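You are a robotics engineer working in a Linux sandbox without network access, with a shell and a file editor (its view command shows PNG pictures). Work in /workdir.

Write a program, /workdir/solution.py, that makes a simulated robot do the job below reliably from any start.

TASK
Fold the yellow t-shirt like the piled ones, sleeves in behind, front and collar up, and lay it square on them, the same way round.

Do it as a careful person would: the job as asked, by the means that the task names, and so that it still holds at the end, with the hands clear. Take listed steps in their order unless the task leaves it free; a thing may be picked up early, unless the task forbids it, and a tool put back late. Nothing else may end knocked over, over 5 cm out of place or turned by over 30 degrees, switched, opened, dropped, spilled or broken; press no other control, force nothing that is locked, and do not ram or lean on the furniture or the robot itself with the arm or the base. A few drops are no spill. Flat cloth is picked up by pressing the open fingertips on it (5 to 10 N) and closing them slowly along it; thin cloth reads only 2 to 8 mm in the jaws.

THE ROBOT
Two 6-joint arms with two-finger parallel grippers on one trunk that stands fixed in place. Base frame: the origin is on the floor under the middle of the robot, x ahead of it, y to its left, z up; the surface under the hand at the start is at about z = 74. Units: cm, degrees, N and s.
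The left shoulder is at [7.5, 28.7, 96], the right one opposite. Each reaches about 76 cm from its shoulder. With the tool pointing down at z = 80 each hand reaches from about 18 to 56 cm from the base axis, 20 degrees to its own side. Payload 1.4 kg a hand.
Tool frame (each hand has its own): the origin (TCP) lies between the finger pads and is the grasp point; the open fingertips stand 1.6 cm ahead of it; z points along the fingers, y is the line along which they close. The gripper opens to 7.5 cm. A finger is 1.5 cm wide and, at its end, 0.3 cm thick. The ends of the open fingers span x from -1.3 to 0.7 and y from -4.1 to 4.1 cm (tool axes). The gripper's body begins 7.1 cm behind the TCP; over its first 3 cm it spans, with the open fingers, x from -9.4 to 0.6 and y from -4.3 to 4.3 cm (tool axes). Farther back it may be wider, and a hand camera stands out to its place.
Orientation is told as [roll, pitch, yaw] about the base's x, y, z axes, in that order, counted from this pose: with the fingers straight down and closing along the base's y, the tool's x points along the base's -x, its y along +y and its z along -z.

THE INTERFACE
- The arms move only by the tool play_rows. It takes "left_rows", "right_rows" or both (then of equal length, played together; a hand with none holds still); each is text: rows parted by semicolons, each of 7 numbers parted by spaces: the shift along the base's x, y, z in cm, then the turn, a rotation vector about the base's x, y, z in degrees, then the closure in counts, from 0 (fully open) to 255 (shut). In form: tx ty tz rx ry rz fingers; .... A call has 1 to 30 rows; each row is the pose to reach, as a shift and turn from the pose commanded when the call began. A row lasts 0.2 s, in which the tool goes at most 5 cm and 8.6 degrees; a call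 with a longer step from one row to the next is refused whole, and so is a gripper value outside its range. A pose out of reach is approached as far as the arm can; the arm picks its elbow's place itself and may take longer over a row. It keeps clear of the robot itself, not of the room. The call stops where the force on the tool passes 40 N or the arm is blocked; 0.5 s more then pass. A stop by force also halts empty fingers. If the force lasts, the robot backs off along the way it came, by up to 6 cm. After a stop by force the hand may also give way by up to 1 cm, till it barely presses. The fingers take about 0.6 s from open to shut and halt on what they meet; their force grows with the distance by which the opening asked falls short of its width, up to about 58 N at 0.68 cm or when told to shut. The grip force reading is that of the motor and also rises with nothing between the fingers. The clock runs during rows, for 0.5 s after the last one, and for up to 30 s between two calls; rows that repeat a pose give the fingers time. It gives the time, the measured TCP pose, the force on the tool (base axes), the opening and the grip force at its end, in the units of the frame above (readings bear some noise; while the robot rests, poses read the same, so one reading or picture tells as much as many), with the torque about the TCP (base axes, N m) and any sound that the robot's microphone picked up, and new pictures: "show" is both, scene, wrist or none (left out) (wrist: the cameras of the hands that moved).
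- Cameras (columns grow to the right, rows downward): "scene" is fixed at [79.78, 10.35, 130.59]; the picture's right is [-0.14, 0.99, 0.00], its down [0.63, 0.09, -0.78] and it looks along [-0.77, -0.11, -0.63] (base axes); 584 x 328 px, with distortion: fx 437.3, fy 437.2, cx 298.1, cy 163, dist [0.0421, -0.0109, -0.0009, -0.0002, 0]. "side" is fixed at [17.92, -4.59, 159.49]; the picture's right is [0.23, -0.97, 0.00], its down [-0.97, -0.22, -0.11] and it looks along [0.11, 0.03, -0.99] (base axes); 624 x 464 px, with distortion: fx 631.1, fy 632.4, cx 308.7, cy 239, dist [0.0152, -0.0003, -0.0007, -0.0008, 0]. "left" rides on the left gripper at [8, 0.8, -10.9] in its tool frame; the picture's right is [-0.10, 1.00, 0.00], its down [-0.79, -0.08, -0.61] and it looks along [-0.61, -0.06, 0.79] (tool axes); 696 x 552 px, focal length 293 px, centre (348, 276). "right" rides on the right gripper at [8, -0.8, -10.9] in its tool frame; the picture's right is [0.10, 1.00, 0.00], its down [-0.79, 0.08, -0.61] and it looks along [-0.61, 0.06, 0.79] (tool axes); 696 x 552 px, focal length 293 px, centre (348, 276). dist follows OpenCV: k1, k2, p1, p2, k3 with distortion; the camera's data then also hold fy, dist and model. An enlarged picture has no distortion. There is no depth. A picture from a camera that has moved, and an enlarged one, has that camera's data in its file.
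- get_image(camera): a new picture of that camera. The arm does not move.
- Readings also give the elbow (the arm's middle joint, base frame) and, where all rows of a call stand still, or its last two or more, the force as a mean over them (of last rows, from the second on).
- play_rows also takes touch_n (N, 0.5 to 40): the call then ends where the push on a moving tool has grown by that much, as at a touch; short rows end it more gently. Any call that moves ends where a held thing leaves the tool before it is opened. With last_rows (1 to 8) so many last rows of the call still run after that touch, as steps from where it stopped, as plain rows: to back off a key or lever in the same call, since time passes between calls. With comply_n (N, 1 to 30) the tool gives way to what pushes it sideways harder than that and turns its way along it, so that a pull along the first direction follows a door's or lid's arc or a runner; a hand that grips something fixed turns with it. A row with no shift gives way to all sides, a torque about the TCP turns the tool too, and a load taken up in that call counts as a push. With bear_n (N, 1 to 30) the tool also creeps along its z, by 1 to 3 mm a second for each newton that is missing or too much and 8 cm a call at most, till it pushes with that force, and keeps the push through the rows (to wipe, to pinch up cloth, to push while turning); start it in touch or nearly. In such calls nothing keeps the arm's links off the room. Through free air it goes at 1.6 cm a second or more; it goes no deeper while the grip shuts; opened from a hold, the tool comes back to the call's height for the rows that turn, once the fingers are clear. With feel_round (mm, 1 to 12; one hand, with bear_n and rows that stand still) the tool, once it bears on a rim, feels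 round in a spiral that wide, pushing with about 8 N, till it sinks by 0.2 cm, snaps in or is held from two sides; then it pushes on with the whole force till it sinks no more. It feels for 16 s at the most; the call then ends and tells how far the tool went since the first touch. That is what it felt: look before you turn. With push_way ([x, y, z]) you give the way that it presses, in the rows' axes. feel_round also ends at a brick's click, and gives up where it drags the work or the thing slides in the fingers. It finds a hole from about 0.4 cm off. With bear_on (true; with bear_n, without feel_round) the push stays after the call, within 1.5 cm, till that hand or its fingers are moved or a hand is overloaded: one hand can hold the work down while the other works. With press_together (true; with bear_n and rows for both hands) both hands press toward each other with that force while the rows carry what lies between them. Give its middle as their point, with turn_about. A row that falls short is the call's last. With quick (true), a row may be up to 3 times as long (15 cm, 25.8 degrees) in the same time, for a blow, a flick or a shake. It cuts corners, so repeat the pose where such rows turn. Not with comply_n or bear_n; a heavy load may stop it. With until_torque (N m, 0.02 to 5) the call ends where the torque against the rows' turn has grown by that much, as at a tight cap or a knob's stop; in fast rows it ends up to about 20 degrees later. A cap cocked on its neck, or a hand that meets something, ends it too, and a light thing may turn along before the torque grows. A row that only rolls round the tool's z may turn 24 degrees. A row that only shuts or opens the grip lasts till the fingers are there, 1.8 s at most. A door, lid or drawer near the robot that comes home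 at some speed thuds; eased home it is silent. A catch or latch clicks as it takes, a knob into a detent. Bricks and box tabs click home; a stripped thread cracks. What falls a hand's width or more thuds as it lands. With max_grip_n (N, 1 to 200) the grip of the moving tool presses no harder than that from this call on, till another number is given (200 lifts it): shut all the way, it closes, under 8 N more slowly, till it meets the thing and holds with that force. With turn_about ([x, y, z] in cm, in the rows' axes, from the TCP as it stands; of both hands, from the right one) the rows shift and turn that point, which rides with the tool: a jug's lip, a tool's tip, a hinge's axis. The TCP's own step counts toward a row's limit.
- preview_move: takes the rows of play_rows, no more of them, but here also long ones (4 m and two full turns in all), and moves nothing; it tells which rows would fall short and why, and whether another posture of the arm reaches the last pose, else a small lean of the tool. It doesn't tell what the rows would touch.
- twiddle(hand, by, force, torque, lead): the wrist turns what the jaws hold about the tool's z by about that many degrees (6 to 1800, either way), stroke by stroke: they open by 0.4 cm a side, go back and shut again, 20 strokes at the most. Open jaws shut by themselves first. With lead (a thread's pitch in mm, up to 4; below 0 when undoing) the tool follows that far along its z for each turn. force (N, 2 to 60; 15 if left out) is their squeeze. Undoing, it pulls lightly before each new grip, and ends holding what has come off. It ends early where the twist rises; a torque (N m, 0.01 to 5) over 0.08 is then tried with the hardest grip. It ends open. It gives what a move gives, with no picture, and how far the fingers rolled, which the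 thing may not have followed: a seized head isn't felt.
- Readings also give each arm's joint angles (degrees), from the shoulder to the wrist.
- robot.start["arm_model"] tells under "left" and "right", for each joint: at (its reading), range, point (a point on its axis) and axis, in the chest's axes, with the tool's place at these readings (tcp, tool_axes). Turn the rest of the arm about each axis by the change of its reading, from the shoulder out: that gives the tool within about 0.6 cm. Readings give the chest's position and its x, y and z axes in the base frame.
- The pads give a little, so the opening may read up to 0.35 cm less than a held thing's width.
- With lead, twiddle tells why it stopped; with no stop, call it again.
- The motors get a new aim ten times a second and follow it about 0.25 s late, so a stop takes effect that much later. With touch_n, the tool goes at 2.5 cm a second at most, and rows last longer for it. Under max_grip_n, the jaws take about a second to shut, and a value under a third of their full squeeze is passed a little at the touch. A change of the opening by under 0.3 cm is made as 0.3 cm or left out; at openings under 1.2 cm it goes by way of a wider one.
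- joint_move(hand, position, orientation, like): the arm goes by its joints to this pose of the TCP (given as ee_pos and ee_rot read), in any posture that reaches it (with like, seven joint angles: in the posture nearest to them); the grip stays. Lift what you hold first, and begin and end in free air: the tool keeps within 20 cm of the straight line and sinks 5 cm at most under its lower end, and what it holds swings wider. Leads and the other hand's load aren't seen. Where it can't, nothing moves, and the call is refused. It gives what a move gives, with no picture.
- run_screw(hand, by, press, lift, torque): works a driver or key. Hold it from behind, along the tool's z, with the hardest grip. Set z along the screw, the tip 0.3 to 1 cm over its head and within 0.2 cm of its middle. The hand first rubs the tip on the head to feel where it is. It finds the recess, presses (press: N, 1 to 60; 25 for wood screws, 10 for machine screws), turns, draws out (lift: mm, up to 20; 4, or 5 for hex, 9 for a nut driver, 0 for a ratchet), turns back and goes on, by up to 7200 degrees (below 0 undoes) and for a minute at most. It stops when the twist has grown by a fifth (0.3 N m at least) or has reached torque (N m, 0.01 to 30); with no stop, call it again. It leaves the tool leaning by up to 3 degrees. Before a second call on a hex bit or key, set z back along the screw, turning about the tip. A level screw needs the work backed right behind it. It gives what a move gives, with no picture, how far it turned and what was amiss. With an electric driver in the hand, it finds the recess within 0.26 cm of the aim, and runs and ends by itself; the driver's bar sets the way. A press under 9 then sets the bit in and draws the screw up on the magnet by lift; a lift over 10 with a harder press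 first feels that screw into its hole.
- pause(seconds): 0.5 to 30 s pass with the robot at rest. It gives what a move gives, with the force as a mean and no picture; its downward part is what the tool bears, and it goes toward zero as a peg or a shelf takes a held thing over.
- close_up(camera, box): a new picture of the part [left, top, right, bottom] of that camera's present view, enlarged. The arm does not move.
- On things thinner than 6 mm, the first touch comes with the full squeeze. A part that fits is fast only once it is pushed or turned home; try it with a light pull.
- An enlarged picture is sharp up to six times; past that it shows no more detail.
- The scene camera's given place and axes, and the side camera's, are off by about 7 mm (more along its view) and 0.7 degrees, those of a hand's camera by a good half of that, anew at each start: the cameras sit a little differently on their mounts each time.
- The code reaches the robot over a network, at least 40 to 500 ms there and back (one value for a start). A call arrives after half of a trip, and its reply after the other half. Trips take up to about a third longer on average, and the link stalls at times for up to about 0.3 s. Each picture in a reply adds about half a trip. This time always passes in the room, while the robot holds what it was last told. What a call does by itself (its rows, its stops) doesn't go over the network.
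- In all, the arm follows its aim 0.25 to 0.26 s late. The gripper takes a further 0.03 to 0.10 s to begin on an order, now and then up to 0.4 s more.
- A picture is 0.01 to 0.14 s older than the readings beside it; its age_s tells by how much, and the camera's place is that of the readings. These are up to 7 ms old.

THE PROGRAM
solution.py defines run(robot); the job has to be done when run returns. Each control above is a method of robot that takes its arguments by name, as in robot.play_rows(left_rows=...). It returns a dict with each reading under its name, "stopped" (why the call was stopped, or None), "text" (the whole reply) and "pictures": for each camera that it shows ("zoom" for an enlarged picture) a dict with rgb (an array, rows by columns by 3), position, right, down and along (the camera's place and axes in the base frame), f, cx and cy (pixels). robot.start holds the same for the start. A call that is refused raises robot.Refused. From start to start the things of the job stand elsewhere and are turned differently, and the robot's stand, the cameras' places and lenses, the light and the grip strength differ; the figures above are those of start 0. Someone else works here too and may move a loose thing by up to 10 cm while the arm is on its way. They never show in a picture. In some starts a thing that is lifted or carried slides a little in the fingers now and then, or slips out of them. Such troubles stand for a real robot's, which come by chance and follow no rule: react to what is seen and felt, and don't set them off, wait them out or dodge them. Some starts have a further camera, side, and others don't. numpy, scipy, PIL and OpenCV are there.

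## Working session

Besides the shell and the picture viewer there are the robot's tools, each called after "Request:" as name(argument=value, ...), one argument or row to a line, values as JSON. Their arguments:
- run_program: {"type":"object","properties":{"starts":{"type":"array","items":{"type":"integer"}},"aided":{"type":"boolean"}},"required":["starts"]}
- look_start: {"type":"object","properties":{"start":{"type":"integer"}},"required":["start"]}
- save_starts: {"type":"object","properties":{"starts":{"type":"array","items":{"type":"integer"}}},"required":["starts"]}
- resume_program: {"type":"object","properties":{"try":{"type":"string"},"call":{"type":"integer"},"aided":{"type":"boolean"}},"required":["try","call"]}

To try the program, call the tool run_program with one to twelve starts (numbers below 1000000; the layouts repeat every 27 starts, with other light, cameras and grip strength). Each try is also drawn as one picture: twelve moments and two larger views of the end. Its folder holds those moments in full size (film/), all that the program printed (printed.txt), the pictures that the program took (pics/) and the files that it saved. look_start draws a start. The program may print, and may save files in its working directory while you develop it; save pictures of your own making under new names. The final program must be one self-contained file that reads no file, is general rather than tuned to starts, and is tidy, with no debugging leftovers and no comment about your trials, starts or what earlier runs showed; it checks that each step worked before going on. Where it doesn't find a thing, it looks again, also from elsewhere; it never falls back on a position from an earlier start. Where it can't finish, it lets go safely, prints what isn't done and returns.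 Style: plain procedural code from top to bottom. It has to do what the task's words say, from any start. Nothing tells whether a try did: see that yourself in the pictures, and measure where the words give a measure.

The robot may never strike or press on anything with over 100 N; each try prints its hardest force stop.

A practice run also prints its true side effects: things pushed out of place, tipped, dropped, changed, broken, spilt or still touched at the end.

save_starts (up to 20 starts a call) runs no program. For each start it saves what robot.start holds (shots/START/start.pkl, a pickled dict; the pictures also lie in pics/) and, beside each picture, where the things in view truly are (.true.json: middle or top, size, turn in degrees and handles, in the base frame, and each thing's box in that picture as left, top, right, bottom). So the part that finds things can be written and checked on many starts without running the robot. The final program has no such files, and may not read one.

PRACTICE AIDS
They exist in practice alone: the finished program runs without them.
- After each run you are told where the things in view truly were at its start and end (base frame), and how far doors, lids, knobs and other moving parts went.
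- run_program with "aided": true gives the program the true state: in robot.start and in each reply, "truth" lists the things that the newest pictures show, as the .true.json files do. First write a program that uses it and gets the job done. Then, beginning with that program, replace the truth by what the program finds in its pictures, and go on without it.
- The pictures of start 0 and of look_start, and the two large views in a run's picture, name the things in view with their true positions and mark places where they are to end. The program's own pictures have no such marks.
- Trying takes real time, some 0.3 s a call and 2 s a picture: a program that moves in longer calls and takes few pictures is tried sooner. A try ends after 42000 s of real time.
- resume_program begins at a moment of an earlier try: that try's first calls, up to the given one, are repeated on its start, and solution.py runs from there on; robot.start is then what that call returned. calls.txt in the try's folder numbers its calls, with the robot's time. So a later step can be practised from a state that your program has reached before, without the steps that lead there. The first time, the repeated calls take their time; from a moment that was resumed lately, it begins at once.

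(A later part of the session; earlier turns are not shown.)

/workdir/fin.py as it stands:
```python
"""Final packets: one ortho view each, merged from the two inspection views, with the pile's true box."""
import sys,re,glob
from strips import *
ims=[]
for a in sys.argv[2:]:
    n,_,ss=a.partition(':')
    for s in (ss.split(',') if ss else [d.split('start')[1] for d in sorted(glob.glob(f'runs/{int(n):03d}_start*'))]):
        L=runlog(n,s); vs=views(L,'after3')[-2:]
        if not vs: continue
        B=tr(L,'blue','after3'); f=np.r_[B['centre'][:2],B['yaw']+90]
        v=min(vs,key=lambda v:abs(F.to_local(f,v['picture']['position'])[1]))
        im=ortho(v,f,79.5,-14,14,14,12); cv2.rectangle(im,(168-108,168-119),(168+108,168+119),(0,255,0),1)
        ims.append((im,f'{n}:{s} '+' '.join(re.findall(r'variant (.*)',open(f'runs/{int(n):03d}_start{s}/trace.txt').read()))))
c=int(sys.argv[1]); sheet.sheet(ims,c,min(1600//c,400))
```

View /workdir/v.png

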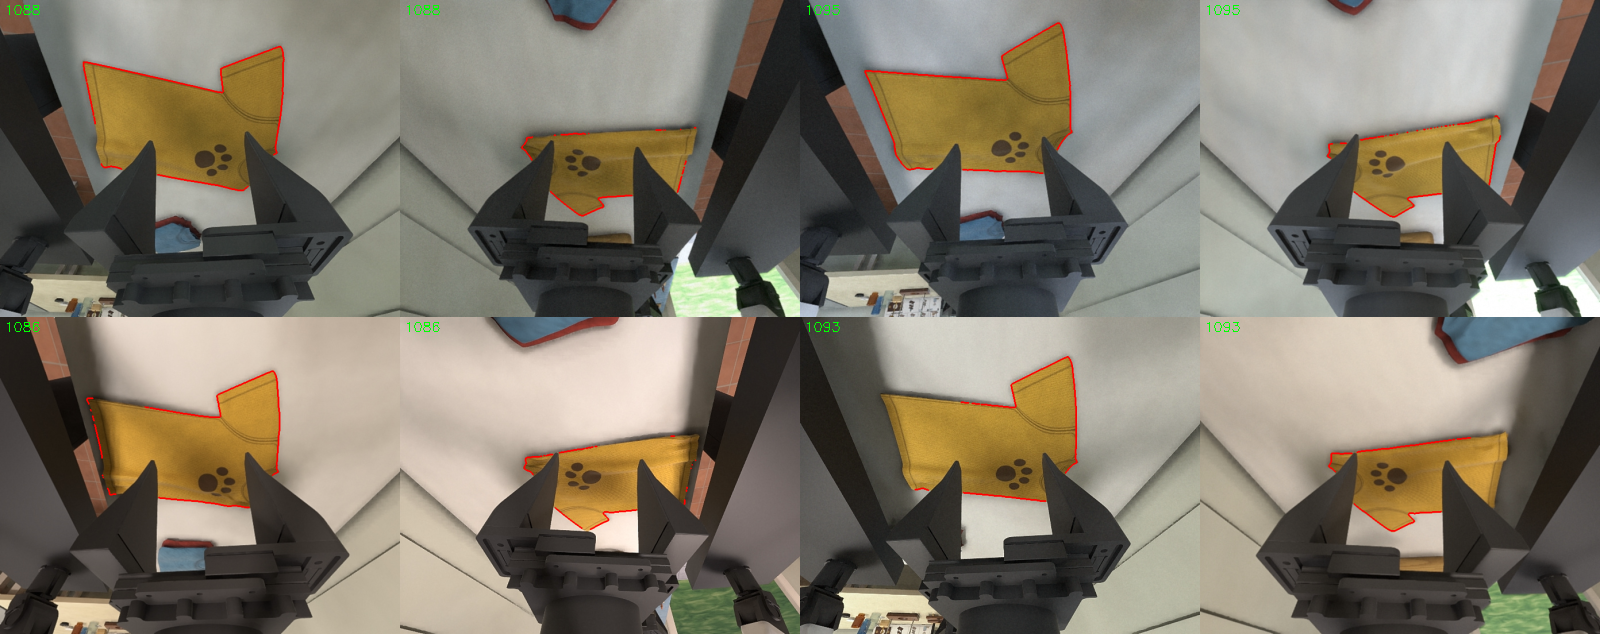

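```bash
cd /workdir; python3 strips.py after2 7 31:1086,1020,1084,1088,1090,1091,1093,1095,1096,1099,1100,1104 30:1005 28:0; python3 wid.py 31
```

```text
31:1020 strip [  nan  16.5  14.9] margin [  4.3   4.9] final L [  7.6   8.5   9.2   9.9] R [  7.8   7.8   7.7   7.4] W [ 15.4  16.3  16.9  17.3] th 0.62 0.68
31:1084 strip [ 15.5  15.7  16.0] margin [  4.0   4.1] final L [  9.0   9.5  10.0  10.2] R [  7.5   7.0   6.9   6.9] W [ 16.5  16.5  16.8  17.1] th 0.69 0.59
31:1086 strip [ 15.7  13.7  13.8] margin [  3.7   3.9] final L [  7.5   8.8  10.3   8.6] R [  7.9   7.7   7.3   6.8] W [ 15.4  16.6  17.6  15.4] th 0.68 0.62
31:1088 strip [ 14.1  14.8  15.8] margin [  3.9   3.8] final L [  7.3   7.2   7.5   7.9] R [  8.2   8.8   9.1   9.1] W [ 15.4  16.0  16.6  17.0] th 0.63 0.63
31:1090 strip [ 14.2  15.5  16.5] margin [  4.2   3.8] final L [  8.9   9.1  10.3  10.9] R [  7.6   9.2  10.4  11.1] W [ 16.5  18.3  20.7  22.0] th 0.63 0.59
31:1091 strip [ 13.9  14.3  16.6] margin [  4.0   3.9] final L [  7.7   8.4   8.8   8.9] R [  7.5   7.6   7.7   7.8] W [ 15.1  15.9  16.5  16.7] th 0.63 0.67
31:1093 strip [ 15.4  15.2  14.7] margin [  3.5   3.9] final L [  7.1   6.8   7.0   7.2] R [  8.7   9.2   9.1   9.8] W [ 15.8  16.1  16.2  17.0] th 0.67 0.61
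31:1095 strip [ 15.9  16.8  16.0] margin [  4.8   4.8] final L [  7.3   7.3   7.4   7.7] R [  7.6   7.9   8.5   8.6] W [ 14.9  15.2  15.9  16.3] th 0.65 0.75
31:1096 strip [ 15.9  15.9  14.6] margin [  3.7   5.2] final L [  6.7   6.5   7.1   7.4] R [  8.1   8.1   8.3   7.8] W [ 14.8  14.7  15.4  15.2] th 0.64 0.64
31:1099 strip [ 14.3  13.9  16.9] margin [  3.2   3.9] final L [  6.0   6.1   6.7   7.1] R [  9.8  10.0  10.3  10.1] W [ 15.7  16.1  16.9  17.1] th 0.73 0.68
31:1100 strip [ 14.8  16.1  15.2] margin [  4.7   4.2] final L [  8.2   8.7   8.5   8.2] R [  7.8   7.9   8.0   8.0] W [ 16.0  16.6  16.5  16.2] th 0.71 0.67
31:1104 strip [ 14.5  14.6  15.6] margin [  3.9   3.8] final L [  8.1   8.2   9.3   9.8] R [  6.8   7.4   7.8   8.1] W [ 14.9  15.5  17.1  17.8] th 0.65 0.62
```

View /workdir/v.png

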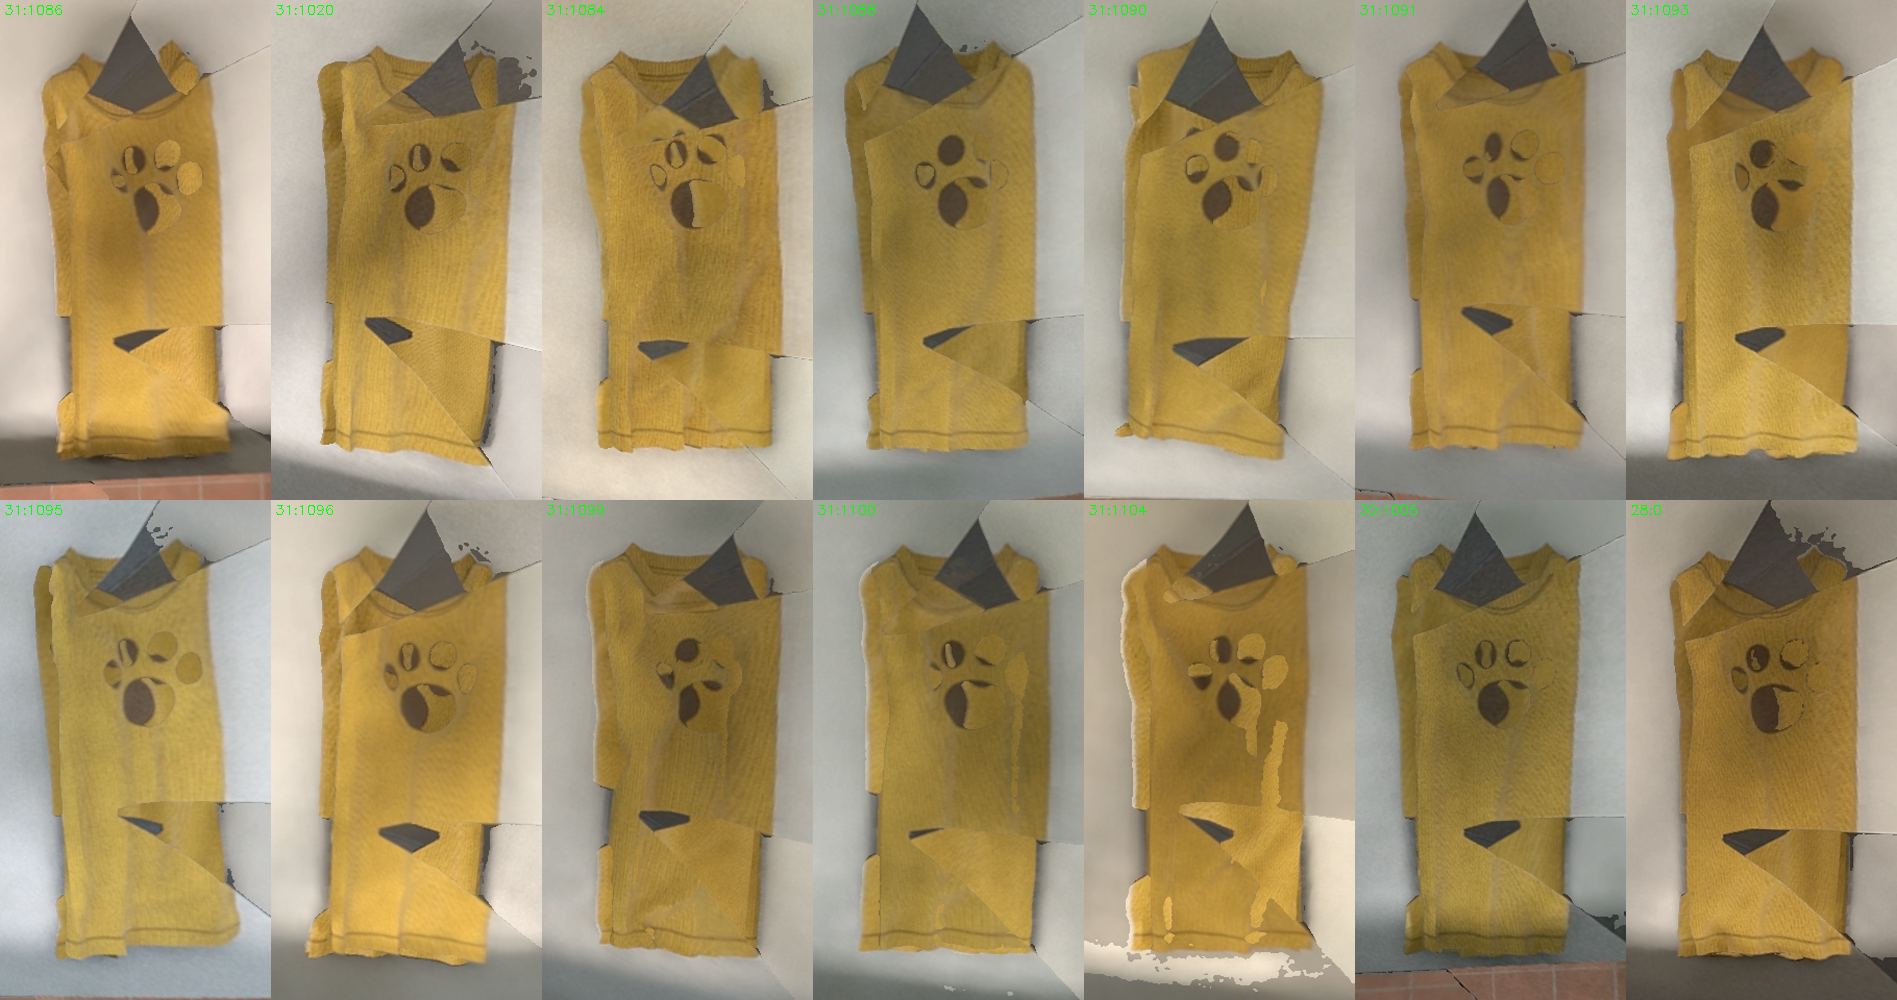

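Request:
run_program(
  starts=[1117,1144,1171,1113,1126,1127,1110,1114,1109,1119,1132,1108],
  aided=true,
)

```text
start 1117: the program ran to its end; ended at 246 s after 124 calls; force stops 0; side effects: none; picture: runs/032_start1117/film.png
truly, at the start (base frame, cm): yellow t-shirt middle [53.3, 0.3, 74.2], its own corners (two of the hem, then the upper outer ends) [[32.7, 15.2, 74.2], [32.9, -14.9, 74.2], [63.5, -22.6, 74.3], [63.2, 23.4, 74.3]], the middle of its top edge [71.3, 0.4, 74.2], 100% lying open; folded blue t-shirt middle [36.1, -40.7, 77.0], turned -90.0 degrees; folded red t-shirt middle [36.6, -40.2, 75.0], turned -93.0 degrees; washing basket middle [56.8, 44.8, 77.5], turned -90.0 degrees
truly, at the end (base frame, cm): yellow t-shirt middle [35.5, -40.6, 79.5], its own corners (two of the hem, then the upper outer ends) [[42.5, -41.8, 79.2], [41.2, -45.6, 79.5], [41.6, -41.5, 79.6], [40.9, -40.0, 79.7]], the middle of its top edge [44.9, -42.1, 78.5], 29% lying open; folded blue t-shirt middle [35.8, -41.1, 77.0], turned -96.0 degrees; folded red t-shirt middle [36.6, -40.2, 75.0], turned -95.0 degrees; washing basket middle [56.8, 44.8, 77.5], turned -90.0 degrees
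The folded t-shirt measures 19.6 by 20.7 cm; its edges are up to 2.7 cm off the pile's.
Not done: the t-shirt doesn't lie square on the pile.

start 1144: the program ran to its end; ended at 258 s after 130 calls; force stops 0; side effects: none; picture: runs/032_start1144/film.png
truly, at the start (base frame, cm): yellow t-shirt middle [53.3, 0.3, 74.2], its own corners (two of the hem, then the upper outer ends) [[32.7, 15.2, 74.2], [32.9, -14.9, 74.2], [63.5, -22.6, 74.3], [63.2, 23.4, 74.3]], the middle of its top edge [71.3, 0.4, 74.2], 100% lying open; folded blue t-shirt middle [36.1, -40.7, 77.0], turned -90.0 degrees; folded red t-shirt middle [36.6, -40.2, 75.0], turned -93.0 degrees; washing basket middle [56.8, 44.8, 77.5], turned -90.0 degrees
truly, at the end (base frame, cm): yellow t-shirt middle [35.4, -40.6, 79.3], its own corners (two of the hem, then the upper outer ends) [[42.8, -39.2, 79.7], [43.4, -44.8, 78.5], [42.3, -41.4, 78.9], [40.8, -41.3, 79.6]], the middle of its top edge [44.6, -42.4, 78.3], 30% lying open; folded blue t-shirt middle [35.6, -41.4, 77.0], turned -96.0 degrees; folded red t-shirt middle [36.6, -40.4, 75.0], turned -96.0 degrees; washing basket middle [56.8, 44.8, 77.5], turned -90.0 degrees
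The folded t-shirt measures 19.3 by 20.9 cm; its edges are up to 2.6 cm off the pile's.
Not done: the t-shirt doesn't lie square on the pile.

start 1171: the program ran to its end; ended at 274 s after 130 calls; force stops 0; side effects: none; picture: runs/032_start1171/film.png
truly, at the start (base frame, cm): yellow t-shirt middle [53.3, 0.3, 74.2], its own corners (two of the hem, then the upper outer ends) [[32.7, 15.2, 74.2], [32.9, -14.9, 74.2], [63.5, -22.6, 74.3], [63.2, 23.4, 74.3]], the middle of its top edge [71.3, 0.4, 74.2], 100% lying open; folded blue t-shirt middle [36.1, -40.7, 77.0], turned -90.0 degrees; folded red t-shirt middle [36.6, -40.2, 75.0], turned -93.0 degrees; washing basket middle [56.8, 44.8, 77.5], turned -90.0 degrees
truly, at the end (base frame, cm): yellow t-shirt middle [35.3, -40.9, 79.5], its own corners (two of the hem, then the upper outer ends) [[40.9, -39.4, 78.4], [41.3, -43.8, 78.3], [40.8, -38.4, 78.8], [41.9, -41.0, 79.4]], the middle of its top edge [45.0, -42.5, 78.2], 29% lying open; folded blue t-shirt middle [35.5, -41.4, 77.0], turned -96.0 degrees; folded red t-shirt middle [36.5, -40.4, 75.0], turned -95.0 degrees; washing basket middle [56.8, 44.8, 77.5], turned -90.0 degrees
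The folded t-shirt measures 19.1 by 20.3 cm; its edges are up to 2.5 cm off the pile's.
Not done: the t-shirt doesn't lie square on the pile.

start 1113: the program ran to its end; ended at 204 s after 111 calls; force stops 0; side effects: none; picture: runs/032_start1113/film.png
truly, at the start (base frame, cm): yellow t-shirt middle [38.2, 2.5, 74.2], its own corners (two of the hem, then the upper outer ends) [[18.4, 18.5, 74.2], [17.0, -11.6, 74.2], [47.1, -21.0, 74.3], [49.4, 25.0, 74.3]], the middle of its top edge [56.2, 1.6, 74.2], 100% lying open; folded blue t-shirt middle [39.5, -39.1, 77.0], turned -89.0 degrees; folded red t-shirt middle [40.2, -38.6, 75.0], turned -92.0 degrees; washing basket middle [51.8, 44.8, 77.5], turned -90.0 degrees
truly, at the end (base frame, cm): yellow t-shirt middle [39.2, -38.8, 79.7], its own corners (two of the hem, then the upper outer ends) [[44.3, -38.5, 78.7], [44.9, -40.4, 78.5], [44.8, -38.9, 78.6], [44.7, -43.4, 80.2]], the middle of its top edge [49.8, -38.8, 78.2], 26% lying open; folded blue t-shirt middle [40.0, -39.0, 77.0], turned -90.0 degrees; folded red t-shirt middle [40.6, -38.9, 75.0], turned -93.0 degrees; washing basket middle [51.8, 44.8, 77.5], turned -90.0 degrees
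The folded t-shirt measures 20.2 by 17.0 cm; its edges are up to 1.3 cm off the pile's.

start 1126: the program ran to its end; ended at 191 s after 106 calls; force stops 0; side effects: none; picture: runs/032_start1126/film.png
truly, at the start (base frame, cm): yellow t-shirt middle [41.2, 10.0, 74.2], its own corners (two of the hem, then the upper outer ends) [[18.0, 20.5, 74.2], [24.2, -8.9, 74.2], [55.8, -10.4, 74.3], [46.3, 34.6, 74.3]], the middle of its top edge [58.8, 13.7, 74.2], 100% lying open; folded blue t-shirt middle [32.9, -33.1, 77.0], turned -52.0 degrees; folded red t-shirt middle [32.8, -32.9, 75.0], turned -55.0 degrees; washing basket middle [46.8, 49.8, 77.5], turned -90.0 degrees
truly, at the end (base frame, cm): yellow t-shirt middle [35.2, -33.7, 79.6], its own corners (two of the hem, then the upper outer ends) [[38.6, -28.3, 79.0], [42.3, -32.2, 79.1], [37.9, -32.3, 78.6], [42.6, -31.1, 79.0]], the middle of its top edge [43.7, -27.7, 78.2], 28% lying open; folded blue t-shirt middle [35.5, -33.2, 77.0], turned -52.0 degrees; folded red t-shirt middle [35.3, -33.0, 75.0], turned -55.0 degrees; washing basket middle [46.8, 49.8, 77.5], turned -90.0 degrees
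The folded t-shirt measures 20.1 by 18.8 cm; its edges are up to 1.5 cm off the pile's.

start 1127: the program ran to its end; ended at 199 s after 115 calls; force stops 0; side effects: none; picture: runs/032_start1127/film.png
truly, at the start (base frame, cm): yellow t-shirt middle [42.3, 14.3, 74.2], its own corners (two of the hem, then the upper outer ends) [[20.1, 26.8, 74.2], [23.7, -3.1, 74.2], [55.0, -7.4, 74.3], [49.6, 38.3, 74.3]], the middle of its top edge [60.2, 16.4, 74.2], 100% lying open; folded blue t-shirt middle [33.5, -26.7, 77.0], turned -121.0 degrees; folded red t-shirt middle [33.7, -26.2, 75.0], turned -124.0 degrees; washing basket middle [51.8, 54.8, 77.5], turned -90.0 degrees
truly, at the end (base frame, cm): yellow t-shirt middle [34.8, -26.5, 79.5], its own corners (two of the hem, then the upper outer ends) [[42.1, -28.9, 78.5], [37.6, -31.4, 79.4], [39.1, -29.9, 78.3], [37.3, -32.2, 80.5]], the middle of its top edge [44.2, -31.3, 78.2], 30% lying open; folded blue t-shirt middle [35.7, -26.8, 77.0], turned -122.0 degrees; folded red t-shirt middle [35.8, -26.2, 75.0], turned -124.0 degrees
The folded t-shirt measures 20.0 by 18.2 cm; its edges are up to 1.0 cm off the pile's.

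start 1110: the program ran to its end; ended at 221 s after 119 calls; force stops 0; side effects: none; picture: runs/032_start1110/film.png
truly, at the start (base frame, cm): yellow t-shirt middle [38.9, 0.1, 74.2], its own corners (two of the hem, then the upper outer ends) [[17.7, 14.1, 74.2], [19.2, -15.9, 74.2], [50.1, -22.3, 74.3], [47.8, 23.6, 74.3]], the middle of its top edge [56.9, 1.0, 74.2], 100% lying open; folded blue t-shirt middle [38.0, -43.0, 77.0], turned -62.0 degrees; folded red t-shirt middle [38.1, -42.2, 75.0], turned -65.0 degrees; washing basket middle [51.8, 39.8, 77.5], turned -90.0 degrees
truly, at the end (base frame, cm): yellow t-shirt middle [38.2, -42.8, 79.5], its own corners (two of the hem, then the upper outer ends) [[40.2, -34.9, 78.5], [44.8, -42.5, 78.4], [42.5, -39.6, 78.2], [45.4, -43.9, 80.2]], the middle of its top edge [47.4, -38.3, 76.4], 28% lying open; folded blue t-shirt middle [37.7, -42.7, 77.0], turned -63.0 degrees; folded red t-shirt middle [38.2, -42.2, 75.0], turned -66.0 degrees; washing basket middle [51.8, 39.8, 77.5], turned -90.0 degrees
The folded t-shirt measures 19.9 by 18.0 cm; its edges are up to 1.5 cm off the pile's.

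start 1114: the program ran to its end; ended at 202 s after 114 calls; force stops 0; side effects: none; picture: runs/032_start1114/film.png
truly, at the start (base frame, cm): yellow t-shirt middle [46.0, 0.3, 74.2], its own corners (two of the hem, then the upper outer ends) [[24.8, 14.4, 74.2], [26.2, -15.7, 74.2], [57.1, -22.2, 74.3], [55.0, 23.8, 74.3]], the middle of its top edge [64.0, 1.2, 74.2], 100% lying open; folded blue t-shirt middle [40.0, -42.8, 77.0], turned -81.0 degrees; folded red t-shirt middle [40.5, -41.8, 75.0], turned -83.0 degrees
truly, at the end (base frame, cm): yellow t-shirt middle [39.1, -43.1, 79.6], its own corners (two of the hem, then the upper outer ends) [[44.8, -40.0, 78.7], [45.3, -44.5, 79.0], [44.0, -43.7, 79.3], [46.3, -42.5, 79.2]], the middle of its top edge [48.9, -42.7, 79.0], 28% lying open; folded blue t-shirt middle [39.8, -43.7, 77.0], turned -86.0 degrees; folded red t-shirt middle [40.6, -42.5, 75.0], turned -87.0 degrees; washing basket middle [56.8, 39.8, 77.5], turned -90.0 degrees
The folded t-shirt measures 19.8 by 19.7 cm; its edges are up to 2.5 cm off the pile's.

start 1109: the program ran to its end; ended at 198 s after 105 calls; force stops 0; side effects: none; picture: runs/032_start1109/film.png
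truly, at the start (base frame, cm): yellow t-shirt middle [41.5, 1.6, 74.2], its own corners (two of the hem, then the upper outer ends) [[20.3, 15.7, 74.2], [21.7, -14.4, 74.2], [52.6, -20.9, 74.3], [50.5, 25.1, 74.3]], the middle of its top edge [59.5, 2.5, 74.2], 100% lying open; folded blue t-shirt middle [30.3, -39.5, 77.0], turned -64.0 degrees; folded red t-shirt middle [30.5, -38.5, 75.0], turned -67.0 degrees; washing basket middle [46.8, 44.8, 77.5], turned -90.0 degrees
truly, at the end (base frame, cm): yellow t-shirt middle [33.1, -39.0, 79.4], its own corners (two of the hem, then the upper outer ends) [[37.5, -33.4, 78.5], [41.2, -38.4, 79.1], [36.7, -35.3, 79.2], [39.9, -38.1, 80.1]], the middle of its top edge [42.0, -35.0, 78.1], 28% lying open; folded blue t-shirt middle [33.2, -39.5, 77.0], turned -65.0 degrees; folded red t-shirt middle [33.4, -38.6, 75.0], turned -67.0 degrees; washing basket middle [46.8, 44.8, 77.5], turned -90.0 degrees
The folded t-shirt measures 19.6 by 19.5 cm; its edges are up to 1.5 cm off the pile's.

start 1119: the program ran to its end; ended at 244 s after 114 calls; force stops 0; side effects: none; picture: runs/032_start1119/film.png
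truly, at the start (base frame, cm): yellow t-shirt middle [45.2, 1.9, 74.2], its own corners (two of the hem, then the upper outer ends) [[24.9, 17.3, 74.2], [24.5, -12.8, 74.2], [54.9, -21.3, 74.3], [55.6, 24.7, 74.3]], the middle of its top edge [63.2, 1.6, 74.2], 100% lying open; folded blue t-shirt middle [43.2, -41.2, 77.0], turned -60.0 degrees; folded red t-shirt middle [43.2, -40.6, 75.0], turned -62.0 degrees; washing basket middle [56.8, 44.8, 77.5], turned -90.0 degrees
truly, at the end (base frame, cm): yellow t-shirt middle [42.6, -41.5, 79.5], its own corners (two of the hem, then the upper outer ends) [[47.1, -36.3, 78.5], [51.7, -39.2, 79.0], [45.3, -35.7, 79.2], [48.5, -43.0, 80.4]], the middle of its top edge [51.9, -37.4, 78.3], 27% lying open; folded blue t-shirt middle [43.2, -41.1, 77.0], turned -59.0 degrees; folded red t-shirt middle [43.5, -40.8, 75.0], turned -62.0 degrees; washing basket middle [56.8, 44.8, 77.5], turned -90.0 degrees
The folded t-shirt measures 19.5 by 17.7 cm; its edges are up to 1.2 cm off the pile's.

start 1132: the program ran to its end; ended at 206 s after 114 calls; force stops 0; side effects: none; picture: runs/032_start1132/film.png
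truly, at the start (base frame, cm): yellow t-shirt middle [42.8, 1.7, 74.2], its own corners (two of the hem, then the upper outer ends) [[22.8, 17.4, 74.2], [21.8, -12.7, 74.2], [52.1, -21.6, 74.3], [53.6, 24.4, 74.3]], the middle of its top edge [60.8, 1.1, 74.2], 100% lying open; folded blue t-shirt middle [44.1, -41.9, 77.0], turned -95.0 degrees; folded red t-shirt middle [44.6, -41.4, 75.0], turned -98.0 degrees
truly, at the end (base frame, cm): yellow t-shirt middle [43.4, -41.5, 79.5], its own corners (two of the hem, then the upper outer ends) [[49.9, -39.7, 79.1], [51.6, -46.5, 78.7], [48.2, -40.7, 79.9], [50.1, -43.6, 79.6]], the middle of its top edge [52.9, -44.7, 78.3], 29% lying open; folded blue t-shirt middle [44.1, -42.0, 77.0], turned -100.0 degrees; folded red t-shirt middle [44.5, -42.0, 75.0], turned -103.0 degrees; washing basket middle [51.8, 44.8, 77.5], turned -90.0 degrees
The folded t-shirt measures 19.5 by 19.5 cm; its edges are up to 1.7 cm off the pile's.

start 1108: the program ran to its end; ended at 176 s after 100 calls; force stops 0; side effects: none; picture: runs/032_start1108/film.png
truly, at the start (base frame, cm): yellow t-shirt middle [39.9, 2.8, 74.2], its own corners (two of the hem, then the upper outer ends) [[20.2, 18.9, 74.2], [18.6, -11.1, 74.2], [48.7, -20.7, 74.3], [51.2, 25.2, 74.3]], the middle of its top edge [57.9, 1.8, 74.2], 100% lying open; folded blue t-shirt middle [33.4, -41.2, 77.0], turned -65.0 degrees; folded red t-shirt middle [33.6, -40.2, 75.0], turned -68.0 degrees; washing basket middle [46.8, 44.8, 77.5], turned -90.0 degrees
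truly, at the end (base frame, cm): yellow t-shirt middle [33.9, -40.5, 79.5], its own corners (two of the hem, then the upper outer ends) [[38.2, -34.6, 78.5], [40.9, -42.0, 78.4], [39.2, -37.9, 78.2], [39.9, -43.4, 80.4]], the middle of its top edge [42.7, -35.9, 76.4], 28% lying open; folded blue t-shirt middle [33.4, -41.2, 77.0], turned -65.0 degrees; folded red t-shirt middle [33.6, -40.2, 75.0], turned -68.0 degrees; washing basket middle [46.8, 44.8, 77.5], turned -90.0 degrees
The folded t-shirt measures 19.3 by 18.5 cm; its edges are up to 1.2 cm off the pile's.
```

```bash
cd /workdir; python3 wid.py 32; python3 strips.py after2 6 32:1117,1144,1171,1114,1132,1109; cp v.png v2.png; python3 fin.py 4 32
```

```text
32:1108 strip [  nan  15.1  14.1] margin [  4.6   3.6] final L [  7.7   8.7   8.9   8.8] R [  6.3   6.8   8.0   9.1] W [ 14.0  15.5  16.9  17.9] th 0.78 0.59
32:1109 strip [ 15.0  14.9  17.4] margin [  3.7   3.8] final L [  9.4   9.0   9.3   9.9] R [  6.9   7.5   8.1   9.0] W [ 16.3  16.6  17.4  18.9] th 0.66 0.62
32:1110 strip [ 14.9  14.7  17.7] margin [  3.6   3.9] final L [  6.3   6.8   7.2   7.7] R [  8.6   9.1   9.1   9.5] W [ 14.9  15.8  16.3  17.2] th 0.58 0.69
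32:1113 strip [ 14.7  15.5  14.7] margin [  4.8   4.0] final L [  7.0   7.1   7.8   8.9] R [  7.4   7.5   7.5   7.4] W [ 14.4  14.6  15.3  16.3] th 0.78 0.7
32:1114 strip [ 13.9  14.7  17.1] margin [  3.7   3.7] final L [  7.5   8.5  10.2  11.0] R [  8.1   8.2   8.3   8.1] W [ 15.6  16.7  18.5  19.0] th 0.63 0.63
32:1117 strip [ 13.8  15.5  17.2] margin [  4.5   4.2] final L [  9.1   9.6   9.8  10.7] R [  7.8   8.5   9.2   9.5] W [ 17.0  18.1  19.1  20.1] th 0.7 0.59
32:1119 strip [ 16.0  15.4  14.1] margin [  5.4   3.7] final L [  8.0   7.9   8.2   8.4] R [  7.0   7.9   8.5   8.9] W [ 15.0  15.8  16.8  17.4] th 0.72 0.83
32:1126 strip [ 14.5  15.3  16.4] margin [  3.9   3.7] final L [  7.6   7.6   8.3   9.4] R [  8.7   9.0   9.4   9.3] W [ 16.3  16.6  17.7  18.7] th 0.62 0.68
32:1127 strip [ 14.6  16.2  15.5] margin [  4.2   4.0] final L [  8.6   8.5   8.4   8.6] R [  8.9   9.0   8.6   8.7] W [ 17.5  17.5  17.0  17.2] th 0.65 0.61
32:1132 strip [ 14.3  15.5  15.6] margin [  3.8   3.9] final L [  7.7   8.3   8.8   9.3] R [  7.7   8.5   9.4  10.0] W [ 15.4  16.8  18.3  19.3] th 0.7 0.62
32:1144 strip [ 13.9  15.2  17.0] margin [  3.8   3.9] final L [  9.2   9.8  10.6  10.3] R [  7.6   8.6   9.6  10.1] W [ 16.8  18.3  20.2  20.5] th 0.66 0.57
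32:1171 strip [ 12.9  15.4  17.0] margin [  3.9   4.0] final L [  8.7   8.7   9.7   9.9] R [  8.5   8.6   9.3   9.7] W [ 17.2  17.4  19.0  19.6] th 0.6 0.6
```

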